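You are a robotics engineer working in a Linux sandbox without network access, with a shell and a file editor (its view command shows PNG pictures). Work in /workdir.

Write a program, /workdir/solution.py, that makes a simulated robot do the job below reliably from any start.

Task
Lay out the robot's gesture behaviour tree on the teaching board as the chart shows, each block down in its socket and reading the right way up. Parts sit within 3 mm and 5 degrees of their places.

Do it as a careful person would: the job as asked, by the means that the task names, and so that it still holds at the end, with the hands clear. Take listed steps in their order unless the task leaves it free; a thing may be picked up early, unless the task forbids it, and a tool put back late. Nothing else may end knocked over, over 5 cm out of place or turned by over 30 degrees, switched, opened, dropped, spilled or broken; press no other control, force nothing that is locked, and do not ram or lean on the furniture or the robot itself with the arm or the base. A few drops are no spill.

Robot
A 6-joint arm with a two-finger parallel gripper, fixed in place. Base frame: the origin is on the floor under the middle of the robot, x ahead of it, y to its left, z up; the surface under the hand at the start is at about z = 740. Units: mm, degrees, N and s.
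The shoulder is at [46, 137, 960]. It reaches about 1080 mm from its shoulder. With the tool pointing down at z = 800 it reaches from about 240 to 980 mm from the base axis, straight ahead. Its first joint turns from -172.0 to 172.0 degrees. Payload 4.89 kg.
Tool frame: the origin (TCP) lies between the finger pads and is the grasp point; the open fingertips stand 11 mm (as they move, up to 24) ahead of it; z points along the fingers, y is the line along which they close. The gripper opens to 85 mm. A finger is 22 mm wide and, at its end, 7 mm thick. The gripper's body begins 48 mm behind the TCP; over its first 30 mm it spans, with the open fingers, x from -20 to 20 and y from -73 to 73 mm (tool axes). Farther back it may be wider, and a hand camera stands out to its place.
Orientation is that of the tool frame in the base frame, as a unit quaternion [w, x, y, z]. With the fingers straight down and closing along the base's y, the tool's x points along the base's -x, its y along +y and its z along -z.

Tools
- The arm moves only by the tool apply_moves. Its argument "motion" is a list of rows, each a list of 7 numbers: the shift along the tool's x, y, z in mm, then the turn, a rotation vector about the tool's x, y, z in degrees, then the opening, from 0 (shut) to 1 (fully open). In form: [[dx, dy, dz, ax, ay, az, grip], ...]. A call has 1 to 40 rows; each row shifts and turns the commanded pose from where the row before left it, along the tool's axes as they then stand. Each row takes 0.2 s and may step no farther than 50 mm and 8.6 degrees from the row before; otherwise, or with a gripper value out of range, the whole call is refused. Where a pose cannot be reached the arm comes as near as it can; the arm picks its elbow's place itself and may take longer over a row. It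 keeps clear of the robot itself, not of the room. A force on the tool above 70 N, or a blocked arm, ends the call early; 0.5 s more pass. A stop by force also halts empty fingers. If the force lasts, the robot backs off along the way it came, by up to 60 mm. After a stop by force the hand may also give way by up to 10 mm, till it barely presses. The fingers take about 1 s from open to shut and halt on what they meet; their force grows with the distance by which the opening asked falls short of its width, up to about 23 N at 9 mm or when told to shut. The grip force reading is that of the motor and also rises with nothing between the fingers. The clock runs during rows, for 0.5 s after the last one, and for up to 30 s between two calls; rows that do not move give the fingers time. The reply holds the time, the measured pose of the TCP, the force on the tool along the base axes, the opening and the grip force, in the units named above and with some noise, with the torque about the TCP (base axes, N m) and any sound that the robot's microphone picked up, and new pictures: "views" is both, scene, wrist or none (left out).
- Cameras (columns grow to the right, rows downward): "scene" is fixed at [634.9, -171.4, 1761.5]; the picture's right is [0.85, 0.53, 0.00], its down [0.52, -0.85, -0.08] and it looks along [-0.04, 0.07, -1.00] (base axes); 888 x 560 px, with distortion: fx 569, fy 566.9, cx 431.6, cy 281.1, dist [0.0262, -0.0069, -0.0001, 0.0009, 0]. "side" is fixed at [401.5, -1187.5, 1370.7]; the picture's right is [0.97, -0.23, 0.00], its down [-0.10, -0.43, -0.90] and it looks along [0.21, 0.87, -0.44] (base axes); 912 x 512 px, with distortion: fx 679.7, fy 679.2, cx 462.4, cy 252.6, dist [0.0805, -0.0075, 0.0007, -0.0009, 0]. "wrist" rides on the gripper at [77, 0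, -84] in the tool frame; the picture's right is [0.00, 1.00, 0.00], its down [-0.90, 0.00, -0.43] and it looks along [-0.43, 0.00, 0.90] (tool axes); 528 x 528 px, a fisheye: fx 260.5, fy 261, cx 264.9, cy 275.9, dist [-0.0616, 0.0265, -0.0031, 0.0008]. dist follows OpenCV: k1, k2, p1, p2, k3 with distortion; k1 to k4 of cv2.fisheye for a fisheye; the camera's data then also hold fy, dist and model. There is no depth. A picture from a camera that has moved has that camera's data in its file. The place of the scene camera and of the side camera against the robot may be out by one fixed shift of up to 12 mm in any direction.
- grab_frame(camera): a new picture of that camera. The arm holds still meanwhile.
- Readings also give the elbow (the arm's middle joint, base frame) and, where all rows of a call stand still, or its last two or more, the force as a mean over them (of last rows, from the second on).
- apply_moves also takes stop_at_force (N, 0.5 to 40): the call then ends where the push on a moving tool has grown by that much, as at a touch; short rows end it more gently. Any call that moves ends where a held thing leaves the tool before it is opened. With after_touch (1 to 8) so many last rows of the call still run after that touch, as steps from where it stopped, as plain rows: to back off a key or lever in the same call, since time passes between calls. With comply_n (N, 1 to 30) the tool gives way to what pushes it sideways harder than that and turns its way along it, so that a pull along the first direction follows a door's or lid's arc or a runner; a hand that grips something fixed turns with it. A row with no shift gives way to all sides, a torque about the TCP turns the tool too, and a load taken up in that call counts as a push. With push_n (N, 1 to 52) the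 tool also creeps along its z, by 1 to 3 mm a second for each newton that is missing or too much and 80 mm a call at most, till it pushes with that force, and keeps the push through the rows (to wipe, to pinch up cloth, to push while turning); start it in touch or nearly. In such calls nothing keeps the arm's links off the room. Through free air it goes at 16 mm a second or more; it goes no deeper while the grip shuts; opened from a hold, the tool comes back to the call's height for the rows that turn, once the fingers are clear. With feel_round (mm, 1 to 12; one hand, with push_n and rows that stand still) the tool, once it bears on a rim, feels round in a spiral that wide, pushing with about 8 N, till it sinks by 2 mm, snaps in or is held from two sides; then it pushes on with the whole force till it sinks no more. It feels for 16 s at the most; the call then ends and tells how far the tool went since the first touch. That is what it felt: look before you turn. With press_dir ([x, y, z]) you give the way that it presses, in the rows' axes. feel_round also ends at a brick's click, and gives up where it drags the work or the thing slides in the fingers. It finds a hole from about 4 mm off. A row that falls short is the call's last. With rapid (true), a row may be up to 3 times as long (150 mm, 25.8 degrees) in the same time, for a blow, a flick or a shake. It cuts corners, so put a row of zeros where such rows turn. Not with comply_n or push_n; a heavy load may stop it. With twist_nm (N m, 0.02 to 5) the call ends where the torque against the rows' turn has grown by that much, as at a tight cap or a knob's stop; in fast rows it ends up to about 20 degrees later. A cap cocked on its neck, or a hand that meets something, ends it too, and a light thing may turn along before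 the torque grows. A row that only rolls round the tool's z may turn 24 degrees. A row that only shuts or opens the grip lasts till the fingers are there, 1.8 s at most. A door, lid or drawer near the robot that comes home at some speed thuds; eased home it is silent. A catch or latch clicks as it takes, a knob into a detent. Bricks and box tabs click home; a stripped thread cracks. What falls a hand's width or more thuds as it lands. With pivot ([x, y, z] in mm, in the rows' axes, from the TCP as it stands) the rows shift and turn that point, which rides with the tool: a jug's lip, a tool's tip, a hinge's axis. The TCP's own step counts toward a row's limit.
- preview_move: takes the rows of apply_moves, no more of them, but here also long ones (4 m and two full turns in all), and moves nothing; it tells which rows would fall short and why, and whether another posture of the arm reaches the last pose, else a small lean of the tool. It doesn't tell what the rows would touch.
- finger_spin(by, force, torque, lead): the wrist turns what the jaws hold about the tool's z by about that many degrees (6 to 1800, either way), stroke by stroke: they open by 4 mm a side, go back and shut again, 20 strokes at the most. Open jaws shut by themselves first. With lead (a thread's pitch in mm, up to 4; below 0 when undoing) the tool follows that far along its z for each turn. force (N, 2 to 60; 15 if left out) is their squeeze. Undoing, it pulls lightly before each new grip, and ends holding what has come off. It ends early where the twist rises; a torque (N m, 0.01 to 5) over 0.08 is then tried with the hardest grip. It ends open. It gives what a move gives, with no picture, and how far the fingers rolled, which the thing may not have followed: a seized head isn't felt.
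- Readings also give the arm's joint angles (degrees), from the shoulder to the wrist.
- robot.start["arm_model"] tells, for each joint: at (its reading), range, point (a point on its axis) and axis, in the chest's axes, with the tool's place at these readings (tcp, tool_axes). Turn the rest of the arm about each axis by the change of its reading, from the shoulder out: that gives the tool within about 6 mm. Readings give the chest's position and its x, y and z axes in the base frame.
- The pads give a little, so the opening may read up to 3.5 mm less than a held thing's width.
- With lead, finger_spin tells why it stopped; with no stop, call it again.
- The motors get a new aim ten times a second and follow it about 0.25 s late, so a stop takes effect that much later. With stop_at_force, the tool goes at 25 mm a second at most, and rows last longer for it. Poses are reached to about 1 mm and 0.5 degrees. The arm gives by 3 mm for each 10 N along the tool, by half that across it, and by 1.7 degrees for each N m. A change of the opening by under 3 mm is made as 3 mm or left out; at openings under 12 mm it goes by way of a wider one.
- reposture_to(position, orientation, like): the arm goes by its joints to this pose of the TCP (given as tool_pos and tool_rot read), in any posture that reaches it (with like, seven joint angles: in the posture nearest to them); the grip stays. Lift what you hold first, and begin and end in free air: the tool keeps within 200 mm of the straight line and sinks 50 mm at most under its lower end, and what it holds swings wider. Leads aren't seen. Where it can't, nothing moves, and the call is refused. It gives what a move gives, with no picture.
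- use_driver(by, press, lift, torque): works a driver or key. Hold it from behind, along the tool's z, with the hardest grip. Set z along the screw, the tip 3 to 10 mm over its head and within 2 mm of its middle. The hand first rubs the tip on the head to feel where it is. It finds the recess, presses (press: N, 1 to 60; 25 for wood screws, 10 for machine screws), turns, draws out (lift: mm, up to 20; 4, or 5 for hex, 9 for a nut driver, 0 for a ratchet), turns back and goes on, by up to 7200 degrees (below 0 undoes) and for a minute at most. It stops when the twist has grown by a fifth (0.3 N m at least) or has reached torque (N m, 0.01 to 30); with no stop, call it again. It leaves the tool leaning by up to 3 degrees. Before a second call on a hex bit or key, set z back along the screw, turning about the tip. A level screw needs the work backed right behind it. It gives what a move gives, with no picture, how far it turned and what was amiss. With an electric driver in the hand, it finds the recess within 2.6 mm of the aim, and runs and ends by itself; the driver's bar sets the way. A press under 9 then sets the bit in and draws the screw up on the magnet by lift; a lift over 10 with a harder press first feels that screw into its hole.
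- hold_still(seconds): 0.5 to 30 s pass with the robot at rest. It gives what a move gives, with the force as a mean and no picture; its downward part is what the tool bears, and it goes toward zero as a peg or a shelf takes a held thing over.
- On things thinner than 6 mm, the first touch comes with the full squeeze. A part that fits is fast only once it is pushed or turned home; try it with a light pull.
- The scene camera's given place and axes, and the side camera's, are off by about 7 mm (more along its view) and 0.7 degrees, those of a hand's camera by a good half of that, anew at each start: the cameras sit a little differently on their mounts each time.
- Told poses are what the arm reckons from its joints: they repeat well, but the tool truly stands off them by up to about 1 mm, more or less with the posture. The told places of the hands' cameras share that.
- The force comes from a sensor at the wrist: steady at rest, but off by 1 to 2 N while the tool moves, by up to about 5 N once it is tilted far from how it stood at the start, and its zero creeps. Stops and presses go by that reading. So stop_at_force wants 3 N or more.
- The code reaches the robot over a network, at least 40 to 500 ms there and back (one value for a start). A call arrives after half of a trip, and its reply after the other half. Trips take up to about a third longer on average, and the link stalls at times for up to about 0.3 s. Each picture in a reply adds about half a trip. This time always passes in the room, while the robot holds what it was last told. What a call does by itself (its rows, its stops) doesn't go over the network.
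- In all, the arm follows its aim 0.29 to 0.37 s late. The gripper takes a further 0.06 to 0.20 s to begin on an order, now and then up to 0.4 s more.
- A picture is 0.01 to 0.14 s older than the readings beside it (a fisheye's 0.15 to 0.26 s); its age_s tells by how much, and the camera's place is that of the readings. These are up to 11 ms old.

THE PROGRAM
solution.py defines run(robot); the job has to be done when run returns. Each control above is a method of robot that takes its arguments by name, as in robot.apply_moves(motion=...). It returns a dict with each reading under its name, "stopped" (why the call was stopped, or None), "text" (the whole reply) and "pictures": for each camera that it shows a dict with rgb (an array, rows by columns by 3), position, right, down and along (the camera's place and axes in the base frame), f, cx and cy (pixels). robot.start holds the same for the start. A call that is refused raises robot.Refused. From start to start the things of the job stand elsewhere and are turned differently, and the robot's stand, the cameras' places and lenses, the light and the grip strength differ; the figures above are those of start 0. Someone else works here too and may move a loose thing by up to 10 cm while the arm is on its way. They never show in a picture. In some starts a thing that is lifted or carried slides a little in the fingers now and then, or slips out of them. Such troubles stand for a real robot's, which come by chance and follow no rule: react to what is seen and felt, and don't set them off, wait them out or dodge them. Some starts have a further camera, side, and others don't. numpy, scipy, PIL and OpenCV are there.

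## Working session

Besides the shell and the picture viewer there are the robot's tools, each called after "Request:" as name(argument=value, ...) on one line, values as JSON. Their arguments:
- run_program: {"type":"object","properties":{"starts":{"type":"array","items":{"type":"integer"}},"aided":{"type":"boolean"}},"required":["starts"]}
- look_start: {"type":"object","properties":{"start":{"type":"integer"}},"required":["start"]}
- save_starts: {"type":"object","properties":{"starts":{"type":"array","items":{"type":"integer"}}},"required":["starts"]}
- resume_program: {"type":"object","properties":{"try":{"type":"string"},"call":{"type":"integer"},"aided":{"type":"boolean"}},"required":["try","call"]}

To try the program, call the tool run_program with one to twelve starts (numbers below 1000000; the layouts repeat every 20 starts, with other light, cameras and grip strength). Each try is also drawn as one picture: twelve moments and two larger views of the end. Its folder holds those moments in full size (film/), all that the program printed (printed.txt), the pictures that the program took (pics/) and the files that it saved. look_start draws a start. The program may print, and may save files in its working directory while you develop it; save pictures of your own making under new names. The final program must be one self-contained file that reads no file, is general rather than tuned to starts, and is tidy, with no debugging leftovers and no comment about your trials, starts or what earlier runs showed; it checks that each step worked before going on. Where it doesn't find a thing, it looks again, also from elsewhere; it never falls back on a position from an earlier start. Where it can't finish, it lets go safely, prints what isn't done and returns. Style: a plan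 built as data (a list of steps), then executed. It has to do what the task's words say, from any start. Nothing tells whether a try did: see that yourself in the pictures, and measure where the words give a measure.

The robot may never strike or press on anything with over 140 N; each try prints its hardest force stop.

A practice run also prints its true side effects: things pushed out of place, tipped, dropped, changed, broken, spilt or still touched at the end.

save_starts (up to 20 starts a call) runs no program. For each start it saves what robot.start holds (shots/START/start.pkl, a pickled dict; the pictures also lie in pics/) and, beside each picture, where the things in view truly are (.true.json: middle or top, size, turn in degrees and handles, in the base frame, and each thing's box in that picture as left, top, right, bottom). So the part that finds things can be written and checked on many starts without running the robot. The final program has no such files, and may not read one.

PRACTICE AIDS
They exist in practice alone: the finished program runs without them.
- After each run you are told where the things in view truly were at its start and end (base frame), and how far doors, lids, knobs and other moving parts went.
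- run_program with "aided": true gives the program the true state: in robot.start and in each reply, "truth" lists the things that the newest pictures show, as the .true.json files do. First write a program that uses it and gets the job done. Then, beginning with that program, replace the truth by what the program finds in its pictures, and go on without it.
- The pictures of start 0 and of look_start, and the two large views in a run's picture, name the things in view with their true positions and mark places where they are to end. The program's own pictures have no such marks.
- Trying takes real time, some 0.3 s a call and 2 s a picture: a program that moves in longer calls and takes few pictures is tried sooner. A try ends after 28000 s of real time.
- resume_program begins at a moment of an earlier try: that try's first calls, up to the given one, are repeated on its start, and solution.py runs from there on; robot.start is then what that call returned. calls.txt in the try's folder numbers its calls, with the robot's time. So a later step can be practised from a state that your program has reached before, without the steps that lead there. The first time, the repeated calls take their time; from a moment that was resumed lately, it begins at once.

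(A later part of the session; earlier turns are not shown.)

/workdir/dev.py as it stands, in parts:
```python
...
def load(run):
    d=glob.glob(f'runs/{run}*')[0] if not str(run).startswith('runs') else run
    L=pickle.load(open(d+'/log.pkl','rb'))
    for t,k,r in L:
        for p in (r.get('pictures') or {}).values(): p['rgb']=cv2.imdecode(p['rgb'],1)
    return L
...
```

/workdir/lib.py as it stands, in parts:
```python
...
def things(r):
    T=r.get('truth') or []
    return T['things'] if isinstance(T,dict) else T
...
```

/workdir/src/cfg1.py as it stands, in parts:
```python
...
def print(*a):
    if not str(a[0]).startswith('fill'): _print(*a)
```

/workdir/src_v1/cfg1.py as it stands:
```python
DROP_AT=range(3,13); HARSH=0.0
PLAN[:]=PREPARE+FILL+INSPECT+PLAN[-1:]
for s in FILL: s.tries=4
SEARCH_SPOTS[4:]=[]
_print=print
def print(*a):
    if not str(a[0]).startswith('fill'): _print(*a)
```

```bash
cd /workdir && cat mk.sh src/devwrap.py src/inject.py src/cfg1.py dev.py sub.py lg.sh t24.py t25.py; ls runs
```

```text
#!/bin/bash
cd /workdir
cat src/[1-8][05]_*.py > final.py
cat final.py src/devwrap.py > lib.py
if [ "$1" = final ]; then cp final.py solution.py; else cat lib.py $1 > solution.py </dev/null; fi
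python -c "import solution"


# ======== development only
import pickle, time
NAMES=['sequence','run condition','lights','selector','sequence','sequence','nose-up condition','clockwise','anticlockwise','side condition','repeat','clockwise','forward']
def things(r):
    T=r.get('truth') or []
    return T['things'] if isinstance(T,dict) else T
class Rec:
    def __init__(s,robot):
        s.r=robot; s.start=robot.start; s.Refused=robot.Refused; s.log=[('start',{},s.pack(robot.start))]
    def pack(s,r):
        r=dict(r)
        if r.get('pictures'):
            r['pictures']={k:{**v,'rgb':cv2.imencode('.png',np.asarray(v['rgb']))[1]} for k,v in r['pictures'].items()}
        return r
    def __getattr__(s,n):
        f=getattr(s.r,n)
        def g(**kw):
            r=f(**kw); s.log.append(('/'.join(STACK),kw,s.pack(r))); return r
        return g
STACK=[]; NOTES=[]; JOB=[]; HOOKS={}
def note(*a): NOTES.append('%d %s | '%(len(JOB[0].arm.robot.log),'/'.join(STACK))+' '.join(str(np.round(x,2)) if isinstance(x,(float,np.ndarray,np.floating)) else str(x) for x in a))
def true_of(job,pose):
    T=[t for t in things(job.arm.reading) if t['name'].endswith('block')]
    return min(T,key=lambda t:np.linalg.norm(t['centre']-pose[:3,3])) if T else None
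def wrap(name):
    f=getattr(Job,name)
    def g(self,*a):
        STACK.append(name+(str(a[0]) if a and isinstance(a[0],int) else ''))
        try:
            if 'pre_'+name in HOOKS: HOOKS['pre_'+name](self,*a)
            g0=self.hold.grip.copy() if self.hold else None
            r=f(self,*a)
            if name=='examine':
                b=a[0]; t=true_of(self,b.pose)
                if t: note('err',b.pose[:3,3]-t['centre'],'yaw',wrapped(yaw_of(b.pose)-t['yaw']),'tilt',tilt_of(b.pose),t['tilt'],b.socket, '' if b.socket is None else (inverse(self.board@seat(b.socket))@b.pose)[:3,3])
            if name=='aim':
                d=inverse(g0)@self.hold.grip; note('grip',d[:3,3],Rotation.from_matrix(d[:3,:3]).as_rotvec(degrees=True),'lk',self.hold.label.likeness_at(self.arm.view,self.hold.block.pose),self.hold.label.likeness(self.hold.block.card),'err',(lambda t:t and self.hold.block.pose[:3,3]-t['centre'])(true_of(self,self.hold.block.pose))); self.place=r
            if name=='calibrate_camera': note(self.arm.mount,self.board[:3,3],yaw_of(self.board))
            if name=='read_chart': note([self.cards.index(c) for c in self.cards],(inverse(self.board)@self.chart)[:3,3])
            return r
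        except Trouble as e:
            note('TROUBLE',e); raise
        finally: STACK.pop()
    setattr(Job,name,g)
    for st in PLAN:
        if st.action is f: st.action=g
for n in 'find_board calibrate_camera read_chart search examine pick release park aim insert free_hand fill inspect withdraw turn_over study set_down'.split():
    if hasattr(Job,n): wrap(n)
HOOKS['pre_release']=lambda j: any('insert' in s for s in STACK) and note('down',(j.arm.pose-j.place)[:3,3],j.arm.reading['contact_force'],str(j.arm.reading['stopped'])[:60])
_fb=fit_board
def fit_board(view,board,reaches,boxes=(),trust=.05):
    r=_fb(view,board,reaches,boxes,trust)
    if JOB and len(boxes): note('board',(r[0]-board)[:3,3],wrapped(yaw_of(r[0])-yaw_of(board)),r[1],board_edges(view,r[0],2,boxes).sought)
    return r
_fs=fit_shape
def fit_shape(clues,place,floor):
    r=_fs(clues,place,floor)
    if JOB and r is not None:
        j=JOB[0]; t=true_of(j,r)
        note('shape',j.on_board(r[:3,3]).round(),'z',r[2,3]-floor,'up',r[2,:3],t and (t['name'],(r[:3,3]-t['centre']).round(1),t['tilt']))
    elif JOB: note('noshape',JOB[0].on_board(place).round())
    return r
_init=Job.__init__
def _i(self,robot): _init(self,robot); JOB.append(self)
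Job.__init__=_i
_run=run
def run(robot):
    robot=Rec(robot); t0=time.process_time()
    try:
        _run(robot)
        j=JOB[0]
        if j.board is not None and things(robot.start):
            r=robot.apply_moves(motion=j.arm.still(1),views='both'); bad=[]
            for i,n in enumerate(NAMES):
                g=j.board@seat(i)
                t=min([t for t in things(r) if t['name']==n+' block'],key=lambda t:np.linalg.norm(t['centre']-g[:3,3]),default=None)
                if not t or np.linalg.norm((t['centre']-g[:3,3])[:2])>2.5 or abs(t['centre'][2]-763)>.6 or t['tilt']>2 or abs(wrapped(t['yaw']-yaw_of(g)))>4: bad.append((i,t and (t['centre'],t['tilt'],t['yaw'])))
            print('TRUTH','ok' if not bad else bad if len(bad)<4 else [b[0] for b in bad],'cpu %.0f'%(time.process_time()-t0))
    finally:
        j=JOB[0]
        pickle.dump(robot.log,open('log.pkl','wb')); open('txt.txt','w').write('\n'.join(NOTES)+'\n')
        pickle.dump((j.arm.mount,j.board,j.chart,[(c.rgb,c.white) for c in j.cards]),open('job.pkl','wb'))

# ======== development only: drop blocks on purpose to practise the recovery
DROPPED=set(); RNG=[None]
def drop(job,index):
    if RNG[0] is None: RNG[0]=np.random.default_rng(int(abs(job.arm.mount.sum())*1e4))
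    rng=RNG[0]
    if index in DROPPED or index not in DROP_AT: return
    DROPPED.add(index); arm=job.arm
    goal=job.carrying(job.board@seat(index)@inverse(job.hold.grip))
    if rng.random()<HARSH:
        t=rng.uniform(.1,1.0); p=(1-t)*arm.pose[:3,3]+t*goal[:3,3]
        arm.move(tool_at(p+[0,0,rng.uniform(10,25)],rng.uniform(-80,80),rng.choice([-50,-45,25])) if abs(p[1]-job.board[1,3])>0 else goal)
        arm.apply([[0]*6+[.7]]*3); arm.apply(arm.still(3))
        arm.move(tool_at(arm.pose[:3,3]+[0,0,5]))
    else:
        rows=arm.rows_through([goal],40.)
        k=int(rng.integers(max(0,len(rows)-8),max(1,len(rows)-2)))
        for r in rows[k:]: r[6]=.7
        arm.apply(rows[:k+3]+[[0]*6+[.7]]); arm.apply(arm.still(3))
    arm.apply(arm.still(1),views='both')
    T=[t for t in things(arm.reading) if t['name']==NAMES[index]+' block']
    T=[t for t in T if not any(gap_between(frame(t['centre']),b.pose)<4 and b is not job.hold.block for b in job.blocks)]
    note('DROP',[(carry(inverse(job.board),t['centre']).round(),t['tilt'],t['yaw']) for t in T])
    raise Trouble('dropped on purpose')
HOOKS['pre_aim']=drop
DROP_AT=range(13); HARSH=0.4
PLAN[:]=PREPARE+FILL+INSPECT+FILL+PLAN[-1:]
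_print=print
def print(*a):
    if not str(a[0]).startswith('fill'): _print(*a)
import numpy as np, cv2, pickle
from scipy.spatial.transform import Rotation as Rot
def axes(pic): return np.array([pic['right'],pic['down'],pic['along']],float)
def project(pic,P):
    q=(np.asarray(P,float)-pic['position'])@axes(pic).T
    r=np.hypot(q[...,0],q[...,1])+1e-9
    k=pic['dist']
    if pic['model']=='fisheye':
        t=np.arctan2(r,q[...,2]);t2=t*t
        d=t*(1+t2*(k[0]+t2*(k[1]+t2*(k[2]+t2*k[3]))))/r
        x,y=q[...,0]*d,q[...,1]*d
    else:
        a,b=q[...,0]/q[...,2],q[...,1]/q[...,2];r2=a*a+b*b
        g=1+r2*(k[0]+r2*(k[1]+r2*k[4]))
        x=a*g+2*k[2]*a*b+k[3]*(r2+2*a*a);y=b*g+k[2]*(r2+2*b*b)+2*k[3]*a*b
    return np.stack([pic['f']*x+pic['cx'],pic['fy']*y+pic['cy']],-1)
def rect(pic,c,yaw,z,w,h,s):
    # u: right (yaw dir), v: up
    u=(np.arange(int(w*s))-(w*s-1)/2)/s; v=-(np.arange(int(h*s))-(h*s-1)/2)/s
    U,V=np.meshgrid(u,v);a=np.radians(yaw)
    P=np.stack([c[0]+U*np.cos(a)-V*np.sin(a),c[1]+U*np.sin(a)+V*np.cos(a),U*0+z],-1)
    m=project(pic,P).astype(np.float32)
    return cv2.remap(pic['rgb'],m[...,0],m[...,1],cv2.INTER_CUBIC)
def gam(im,g=0.6): return (255*(im/255.)**g).astype(np.uint8)
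def save(n,im): cv2.imwrite('v/'+n+'.png',im[:,:,::-1] if im.ndim==3 else im)
import glob
np.set_printoptions(suppress=True,precision=2,linewidth=200)
def load(run):
    d=glob.glob(f'runs/{run}*')[0] if not str(run).startswith('runs') else run
    L=pickle.load(open(d+'/log.pkl','rb'))
    for t,k,r in L:
        for p in (r.get('pictures') or {}).values(): p['rgb']=cv2.imdecode(p['rgb'],1)
    return L
def tile(ims,n):
    h=max(i.shape[0] for i in ims);w=max(i.shape[1] for i in ims)
    ims=[np.pad(np.clip(i,0,255).astype(np.uint8) if i.ndim==3 else np.dstack([np.clip(i,0,255).astype(np.uint8)]*3),((0,h-i.shape[0]+2),(0,w-i.shape[1]+2),(0,0))) for i in ims]
    ims+=[ims[0]*0]*(-len(ims)%n)
    return np.vstack([np.hstack(ims[i:i+n]) for i in range(0,len(ims),n)])
def loadjob(run):
    import lib
    m,b,c,K=pickle.load(open(run+'/job.pkl','rb'))
    return m,b,c,[lib.Label(*k) for k in K]
def sub(path,*pairs):
    s=open(path).read()
    for a,b in zip(pairs[::2],pairs[1::2]):
        assert s.count(a)==1,(path,a,s.count(a))
        s=s.replace(a,b)
    open(path,'w').write(s)
grep -E "^[0-9]+ ($2)[/ ]" runs/$1/txt.txt | grep -v -E "\| (board|grip|down)|no block with" | sed -e 's/array//g' -e 's/\([0-9]\.[0-9][0-9]\)[0-9]*/\1/g' -e 's/  */ /g' -e 's/fill[0-9]*\///' | awk '{k=$1" "$4$5$6; if(k!=p)print; p=k}' | cut -c1-170 | head -$3
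from lib import *
from dev import *
import sys
run=sys.argv[1]; a,b=int(sys.argv[2]),int(sys.argv[3])
L=load(run)
for i in range(a,b):
    t,k,r=L[i]
    print(i,t,len(k.get('motion',[])),{x:y for x,y in k.items() if x not in('motion',)},np.array(r['tool_pos']),round(heading_of(tool_pose(r))),r['width'],r['contact_force'],str(r['stopped'])[:60],round(r['time_s']))
from lib import *
from dev import *
import sys
run=sys.argv[1]
L=load(run); mount,board,chart,K=loadjob(run)
ims=[]
for i in map(int,sys.argv[2:]):
    ims.append(L[i][2]['pictures']['wrist']['rgb'])
save('a',tile(ims,3))
002_start0
003_start1
004_start14
004_start17
004_start2
004_start3
004_start4
004_start6
004_start8
004_start9
005_start14
005_start5
006_start10
006_start14
006_start7
006_start9
007_start11
007_start12
007_start13
008_start15
008_start16
008_start18
008_start19
008_start20
008_start21
008_start22
008_start23
009_start0
009_start18
010_start18
010_start19
010_start3
011_start24
011_start25
011_start26
011_start27
012_start28
012_start29
012_start30
012_start31
```

```bash
cd /workdir && python t24.py runs/012_start29 14 28; echo; python t24.py runs/012_start29 436 450; grep -E "^(1[5-9]|2[0-9]) " runs/012_start29/txt.txt | cut -c1-200
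```

```text
14  14 {'views': 'wrist'} [745.4 133.6 867.4] -6 85.2 [0.1, 0.1, 0.2] None 42
15  18 {'views': 'wrist'} [ 690.3 -464.8  870.9] -5 85.2 [0.3, 0.2, -0.4] None 48
16 fill0/examine 21 {'views': 'wrist'} [682.4 146.5 822.1] 1 85.2 [0.1, -0.2, -0.1] None 54
17 fill0/examine 6 {'views': 'wrist'} [612.2  99.8 824.7] 1 85.2 [0.0, -0.2, -0.3] None 57
18 fill0/pick 4 {'views': 'none'} [612.2  99.9 824.6] 1 56.4 [-0.1, 0.0, -0.3] None 59
19 fill0/pick 13 {'views': 'none', 'stop_at_force': 5.0} [612.9  99.3 781.4] 0 56.4 [0.4, 0.2, 0.7] stopped in row 11: the force on the tool changed by as much  62
20 free_hand/release 4 {'views': 'none'} [612.2  99.7 823.7] 0 56.4 [0.0, 0.1, -0.6] None 64
21 fill0/examine 15 {'views': 'wrist'} [566.7 167.7 824.3] 91 56.4 [0.1, -0.1, -0.1] None 67
22 fill0/examine 7 {'views': 'wrist'} [612.1  99.4 824.1] 90 56.4 [-0.1, 0.3, -0.5] None 70
23 fill0/pick 4 {'views': 'none'} [612.1  99.4 824.1] 90 40.4 [-0.1, 0.5, -0.1] None 72
24 fill0/pick 13 {'views': 'none', 'stop_at_force': 5.0} [612.7  99.1 773.8] 90 40.4 [-0.2, 0.4, 0.0] None 76
25 fill0/pick 2 {'views': 'wrist'} [612.7  99.1 773.9] 90 24.0 [0.1, -0.1, 0.2] None 77
26 fill0/pick 4 {'views': 'none'} [612.1  99.3 813.1] 90 24.0 [0.3, 0.0, -0.5] None 79
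27 free_hand 2 {'views': 'none'} [612.1  99.3 813.1] 90 24.0 [0.0, 0.0, -0.5] None 80

436 fill7/examine 15 {'views': 'wrist'} [ 797.5 -446.1  822.8] -2 52.0 [-0.7, 0.3, 0.0] None 1206
437 fill7/examine 5 {'views': 'wrist'} [ 733.9 -488.9  823.7] -2 52.0 [0.2, 0.2, -0.3] None 1209
438 fill7/pick 3 {'views': 'none'} [ 733.9 -488.9  823.7] -2 56.0 [0.1, 0.4, 0.4] None 1210
439 fill7/pick 13 {'views': 'none', 'stop_at_force': 5.0} [ 733.9 -488.8  771.4] -1 56.0 [0.1, -0.2, 0.7] None 1214
440 fill7/pick 2 {'views': 'wrist'} [ 733.9 -488.8  771.6] -1 40.0 [-0.2, -0.3, 0.7] None 1216
441 fill7/pick 5 {'views': 'none'} [ 733.7 -488.9  811.2] -1 40.0 [0.0, 0.6, -0.3] None 1218
442 fill7/insert7/aim7 10 {'views': 'none'} [ 703.4 -387.2  824. ] -26 40.0 [0.3, -1.3, -0.1] None 1220
443 free_hand 3 {'views': 'none'} [ 703.4 -387.4  813.9] -26 40.0 [0.4, -1.2, -0.7] None 1222
444 free_hand/park/set_down 14 {'views': 'none'} [ 436.7 -144.3  811.9] -4 40.0 [-0.1, 0.2, 0.7] None 1226
445 free_hand/park/set_down 19 {'views': 'none', 'stop_at_force': 5.0} [ 436.9 -144.8  767.3] -4 40.0 [-0.3, 0.2, 1.6] stopped in row 18: the force on the tool changed by as much  1230
446 free_hand/park/set_down/release 2 {'views': 'none'} [ 436.9 -144.8  767.4] -4 52.0 [-0.2, -0.2, 0.4] None 1231
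447 free_hand/park/set_down/release 5 {'views': 'none'} [ 436.7 -144.6  824. ] -4 52.0 [0.0, 0.1, -0.3] None 1233
448 free_hand/release 2 {'views': 'none'} [ 436.7 -144.6  824. ] -4 52.0 [-0.2, -0.4, -0.2] None 1234
449 fill7/examine 6 {'views': 'wrist'} [ 507.6 -104.7  823.8] -4 52.0 [-0.1, -0.3, 0.4] None 1236
18 fill0/examine | err [-0.26 -0.38 -0.7 ] yaw -0.45 tilt 0.0 0 None 
20 fill0/pick | TROUBLE a finger met something on the way down
20 fill0 | TROUBLE a finger met something on the way down
23 fill0/examine | err [-0.03 -0.53 -0.77] yaw -0.85 tilt 0.0 0 None 
27 fill0 | TROUBLE the block has to be set down and gripped anew
```

```bash
cd /workdir && python t24.py runs/012_start30 305 375 | cut -c1-200 | grep -v "'views': 'wrist'"; grep -E "^(3[0-7][0-9]) " runs/012_start30/txt.txt | cut -c1-200 | head -30
```

```text
305 fill7/insert7/aim7 1 {'views': 'both'} [ 610.6 -187.9  835.7] 0 0.0 [-0.4, -0.1, -0.1] None 768
306 free_hand/release 2 {'views': 'none'} [ 610.6 -187.9  835.7] 0 12.1 [-0.2, -0.1, 0.0] None 770
307 free_hand/release 1 {'views': 'none'} [ 610.6 -187.9  835.7] 0 12.1 [-0.5, -0.1, 0.0] None 771
314 fill7/pick 4 {'views': 'none'} [ 546.6 -191.2  823.4] -42 56.6 [-0.4, -0.5, 0.5] None 790
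315 fill7/pick 12 {'views': 'none', 'stop_at_force': 5.0} [ 546.4 -191.   781.3] -42 56.6 [0.0, 0.2, 2.1] stopped in row 11: the force on the tool changed by as much  793
316 free_hand/release 4 {'views': 'none'} [ 546.1 -191.   823.5] -42 56.6 [-0.1, -0.3, -0.2] None 795
319 fill7/pick 4 {'views': 'none'} [ 547.5 -191.5  823.5] 50 40.6 [0.2, 0.2, -0.1] None 804
320 fill7/pick 12 {'views': 'none', 'stop_at_force': 5.0} [ 547.2 -191.8  784.3] 50 40.6 [-0.9, 0.1, 1.7] stopped in row 10: the force on the tool changed by as much  806
321 free_hand/release 4 {'views': 'none'} [ 547.2 -191.6  823.4] 50 40.6 [-0.2, 0.0, -0.1] None 808
324 fill7/pick 4 {'views': 'none'} [ 546.6 -191.7  823.4] -42 56.6 [-0.2, 0.2, 0.0] None 817
325 fill7/pick 12 {'views': 'none', 'stop_at_force': 5.0} [ 547.1 -191.9  781.3] -42 56.6 [0.0, 0.0, 2.3] stopped in row 11: the force on the tool changed by as much  820
326 free_hand/release 4 {'views': 'none'} [ 546.6 -191.9  823.4] -42 56.6 [0.2, 0.3, -0.4] None 822
329 fill7/pick 14 {'views': 'none'} [ 547.1 -191.4  823.5] -42 56.6 [-0.1, -0.1, 0.1] None 832
330 fill7/pick 12 {'views': 'none', 'stop_at_force': 5.0} [ 547.8 -191.6  781.6] -42 56.6 [-0.3, 0.0, 2.5] stopped in row 11: the force on the tool changed by as much  835
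331 free_hand/release 4 {'views': 'none'} [ 547.5 -191.5  823.2] -42 56.6 [0.2, 0.1, -0.2] None 837
334 fill7/pick 4 {'views': 'none'} [ 546.7 -191.7  823.5] 50 40.6 [-0.3, 0.3, 0.1] None 846
335 fill7/pick 12 {'views': 'none', 'stop_at_force': 5.0} [ 547.2 -191.8  784.1] 50 40.6 [-0.9, 0.7, 2.6] stopped in row 11: the force on the tool changed by as much  848
336 free_hand/release 4 {'views': 'none'} [ 547.  -191.6  823.8] 50 40.6 [-0.5, 0.8, -0.4] None 850
339 fill7/pick 15 {'views': 'none'} [ 547.  -191.5  823.1] -41 56.6 [-0.5, -0.1, 0.7] None 863
340 fill7/pick 12 {'views': 'none', 'stop_at_force': 5.0} [ 547.  -191.1  781.4] -41 56.6 [0.2, -0.4, 2.1] stopped in row 11: the force on the tool changed by as much  866
341 free_hand/release 4 {'views': 'none'} [ 546.8 -191.2  823.7] -41 56.6 [-0.7, 0.3, -0.1] None 868
344 fill7/pick 5 {'views': 'none'} [ 546.8 -191.1  823.4] 50 40.6 [-0.1, -0.4, 0.3] None 877
345 fill7/pick 12 {'views': 'none', 'stop_at_force': 5.0} [ 547.4 -191.6  784.2] 50 40.6 [-0.4, 0.5, 1.8] stopped in row 11: the force on the tool changed by as much  880
346 free_hand/release 4 {'views': 'none'} [ 547.5 -191.5  823.5] 50 40.6 [-0.4, 0.1, -0.2] None 881
349 fill8/pick 3 {'views': 'none'} [ 569.  -221.8  823.3] 92 40.6 [-0.9, 0.0, 0.5] None 888
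350 fill8/pick 12 {'views': 'none', 'stop_at_force': 5.0} [ 568.7 -221.6  784.6] 92 40.6 [-0.7, -0.4, 1.1] stopped in row 10: the force on the tool changed by as much  891
351 free_hand/release 4 {'views': 'none'} [ 568.6 -221.4  823.2] 92 40.6 [-0.5, -0.1, -0.3] None 893
354 fill8/pick 4 {'views': 'none'} [ 569.2 -222.2  823.7] 91 40.6 [-0.6, 0.7, 0.3] None 899
355 fill8/pick 13 {'views': 'none', 'stop_at_force': 5.0} [ 569.9 -222.7  784.2] 91 40.6 [-0.6, -0.1, 0.4] stopped in row 11: the force on the tool changed by as much  902
356 free_hand/release 4 {'views': 'none'} [ 569.5 -222.2  823.6] 91 40.6 [-0.4, 0.5, -0.1] None 904
359 fill8/pick 3 {'views': 'none'} [ 569.1 -222.1  823.1] 0 56.6 [-0.1, 0.0, 0.1] None 912
360 fill8/pick 13 {'views': 'none', 'stop_at_force': 5.0} [ 569.8 -222.2  786.6] 1 56.6 [-0.3, 0.5, 0.3] stopped in row 10: the force on the tool changed by as much  915
361 free_hand/release 4 {'views': 'none'} [ 569.8 -222.1  823.6] 1 56.6 [-0.5, -0.1, -0.1] None 917
364 fill8/pick 3 {'views': 'none'} [ 568.9 -222.6  823.2] 89 40.6 [-0.4, 0.6, -0.2] None 926
365 fill8/pick 13 {'views': 'none', 'stop_at_force': 5.0} [ 569.3 -223.   782.7] 89 40.6 [-0.7, 0.6, 0.4] stopped in row 11: the force on the tool changed by as much  928
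366 free_hand/release 4 {'views': 'none'} [ 569.2 -222.9  823.7] 89 40.6 [-1.2, -0.1, -0.2] None 930
369 fill8/pick 4 {'views': 'none'} [ 569.4 -222.8  823.4] -2 56.6 [-0.6, 0.0, -0.4] None 939
370 fill8/pick 13 {'views': 'none', 'stop_at_force': 5.0} [ 570.  -223.7  787.4] -1 56.6 [0.0, -0.6, 2.0] stopped in row 10: the force on the tool changed by as much  942
371 free_hand/release 4 {'views': 'none'} [ 569.7 -222.9  823.3] -1 56.6 [-0.1, 0.1, 0.0] None 944
374 fill8/pick 3 {'views': 'none'} [ 569.7 -223.1  823.1] 88 40.6 [-0.4, 0.2, -0.2] None 952
306 fill7/insert7/aim7 | DROP [(array([217., -77.,   0.]), 13, 48.0), (array([-349.,   61.,   -5.]), 0, -86.0)]
306 fill7/insert7/aim7 | TROUBLE dropped on purpose
306 fill7/insert7 | TROUBLE dropped on purpose
306 fill7 | TROUBLE dropped on purpose
314 fill7/examine | err [-0.41  0.39 -1.92] yaw 0.03 tilt 12.06 13 None 
316 fill7/pick | TROUBLE a finger met something on the way down
316 fill7 | TROUBLE a finger met something on the way down
319 fill7/examine | err [-0.12  0.52 -1.44] yaw 0.57 tilt 13.01 13 None 
321 fill7/pick | TROUBLE a finger met something on the way down
321 fill7 | TROUBLE a finger met something on the way down
324 fill7/examine | err [-0.12  0.48 -1.46] yaw 0.22 tilt 12.35 13 None 
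326 fill7/pick | TROUBLE a finger met something on the way down
326 fill7 | TROUBLE a finger met something on the way down
329 fill7/examine | err [ 0.17  0.64 -1.69] yaw 0.46 tilt 13.05 13 None 
331 fill7/pick | TROUBLE a finger met something on the way down
331 fill7 | TROUBLE a finger met something on the way down
334 fill7/examine | err [ 0.06  0.55 -1.75] yaw 0.42 tilt 13.67 13 None 
336 fill7/pick | TROUBLE a finger met something on the way down
336 fill7 | TROUBLE a finger met something on the way down
339 fill7/examine | err [ 0.07  0.42 -1.8 ] yaw 0.41 tilt 12.51 13 None 
341 fill7/pick | TROUBLE a finger met something on the way down
341 fill7 | TROUBLE a finger met something on the way down
344 fill7/examine | err [ 0.04  0.64 -1.84] yaw 0.44 tilt 13.06 13 None 
346 fill7/pick | TROUBLE a finger met something on the way down
346 fill7 | TROUBLE a finger met something on the way down
349 fill8/examine | err [ 0.51  0.46 -0.61] yaw -0.2 tilt 0.0 0 None 
351 fill8/pick | TROUBLE a finger met something on the way down
351 fill8 | TROUBLE a finger met something on the way down
354 fill8/examine | err [-0.33 -0.14 -1.02] yaw -0.01 tilt 0.0 0 None 
356 fill8/pick | TROUBLE a finger met something on the way down
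```

```bash
cd /workdir && python t25.py runs/012_start29 16 17 21 22 25 && cp v/a.png v/b.png && python t25.py runs/012_start30 312 313 347 348 357 358 && python - <<'E'
from dev import *
L=load('runs/012_start29')
import lib
for t in lib.things(L[0][2]): print({k:v for k,v in t.items() if k!='box'})
print(L[19][2]['text'])
E
```

```text
{'name': 'teaching board', 'centre': [657.0, -158.0, 749.0], 'size': [360.0, 226.0, 19.0], 'yaw': -95.0, 'tilt': 0, 'foot_top_z': [740.0, 759.0]}
{'name': 'sequence block', 'centre': [613.0, 100.0, 753.0], 'size': [40.0, 24.0, 18.0], 'yaw': -89.0, 'tilt': 0, 'foot_top_z': [744.0, 762.0]}
{'name': 'run condition block', 'centre': [668.0, 100.0, 753.0], 'size': [40.0, 24.0, 18.0], 'yaw': -88.0, 'tilt': 0, 'foot_top_z': [744.0, 762.0]}
{'name': 'lights block', 'centre': [723.0, 100.0, 753.0], 'size': [40.0, 24.0, 18.0], 'yaw': -87.0, 'tilt': 0, 'foot_top_z': [744.0, 762.0]}
{'name': 'selector block', 'centre': [624.0, -491.0, 753.0], 'size': [40.0, 24.0, 18.0], 'yaw': -85.0, 'tilt': 0, 'foot_top_z': [744.0, 762.0]}
{'name': 'sequence block', 'centre': [723.0, 172.0, 753.0], 'size': [40.0, 24.0, 18.0], 'yaw': -95.0, 'tilt': 0, 'foot_top_z': [744.0, 762.0]}
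{'name': 'sequence block', 'centre': [778.0, 100.0, 753.0], 'size': [40.0, 24.0, 18.0], 'yaw': -90.0, 'tilt': 0, 'foot_top_z': [744.0, 762.0]}
{'name': 'nose-up condition block', 'centre': [679.0, -490.0, 753.0], 'size': [40.0, 24.0, 18.0], 'yaw': -87.0, 'tilt': 0, 'foot_top_z': [744.0, 762.0]}
{'name': 'clockwise block', 'centre': [734.0, -488.0, 753.0], 'size': [40.0, 24.0, 18.0], 'yaw': -92.0, 'tilt': 0, 'foot_top_z': [744.0, 762.0]}
{'name': 'anticlockwise block', 'centre': [677.0, -418.0, 753.0], 'size': [40.0, 24.0, 18.0], 'yaw': -87.0, 'tilt': 0, 'foot_top_z': [744.0, 762.0]}
{'name': 'side condition block', 'centre': [622.0, -419.0, 753.0], 'size': [40.0, 24.0, 18.0], 'yaw': -90.0, 'tilt': 0, 'foot_top_z': [744.0, 762.0]}
{'name': 'repeat block', 'centre': [668.0, 172.0, 753.0], 'size': [40.0, 24.0, 18.0], 'yaw': -94.0, 'tilt': 0, 'foot_top_z': [744.0, 762.0]}
{'name': 'clockwise block', 'centre': [778.0, 172.0, 753.0], 'size': [40.0, 24.0, 18.0], 'yaw': -85.0, 'tilt': 0, 'foot_top_z': [744.0, 762.0]}
{'name': 'forward block', 'centre': [732.0, -416.0, 753.0], 'size': [40.0, 24.0, 18.0], 'yaw': -92.0, 'tilt': 0, 'foot_top_z': [744.0, 762.0]}
time_s: 62.0
tool_pos: [612.9, 99.3, 781.4]
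tool_rot: [0.001, -0.002, 1.0, 0.005]
contact_force: [0.4, 0.2, 0.7]
torque: [-0.03, 0.02, 0.0]
width: 56.4
finger_force: 0.1
joint angles: [-3.8, 28.7, 0.0, 113.4, 142.2, 89.5, -4.0]
elbow: [264.1, -6.9, 1333.0]
joints allow a turn about the tool's z of: [180.0, -170.0]
chest position: [-0.0, -0.1, 960.0]
chest axes: [[1.0, 0.0, 0.0], [0.0, 1.0, 0.0], [0.0, 0.0, 1.0]]
stopped in row 11: the force on the tool changed by as much as was asked; the commanded pose now lies on the row's line, as far along as the tool got
```

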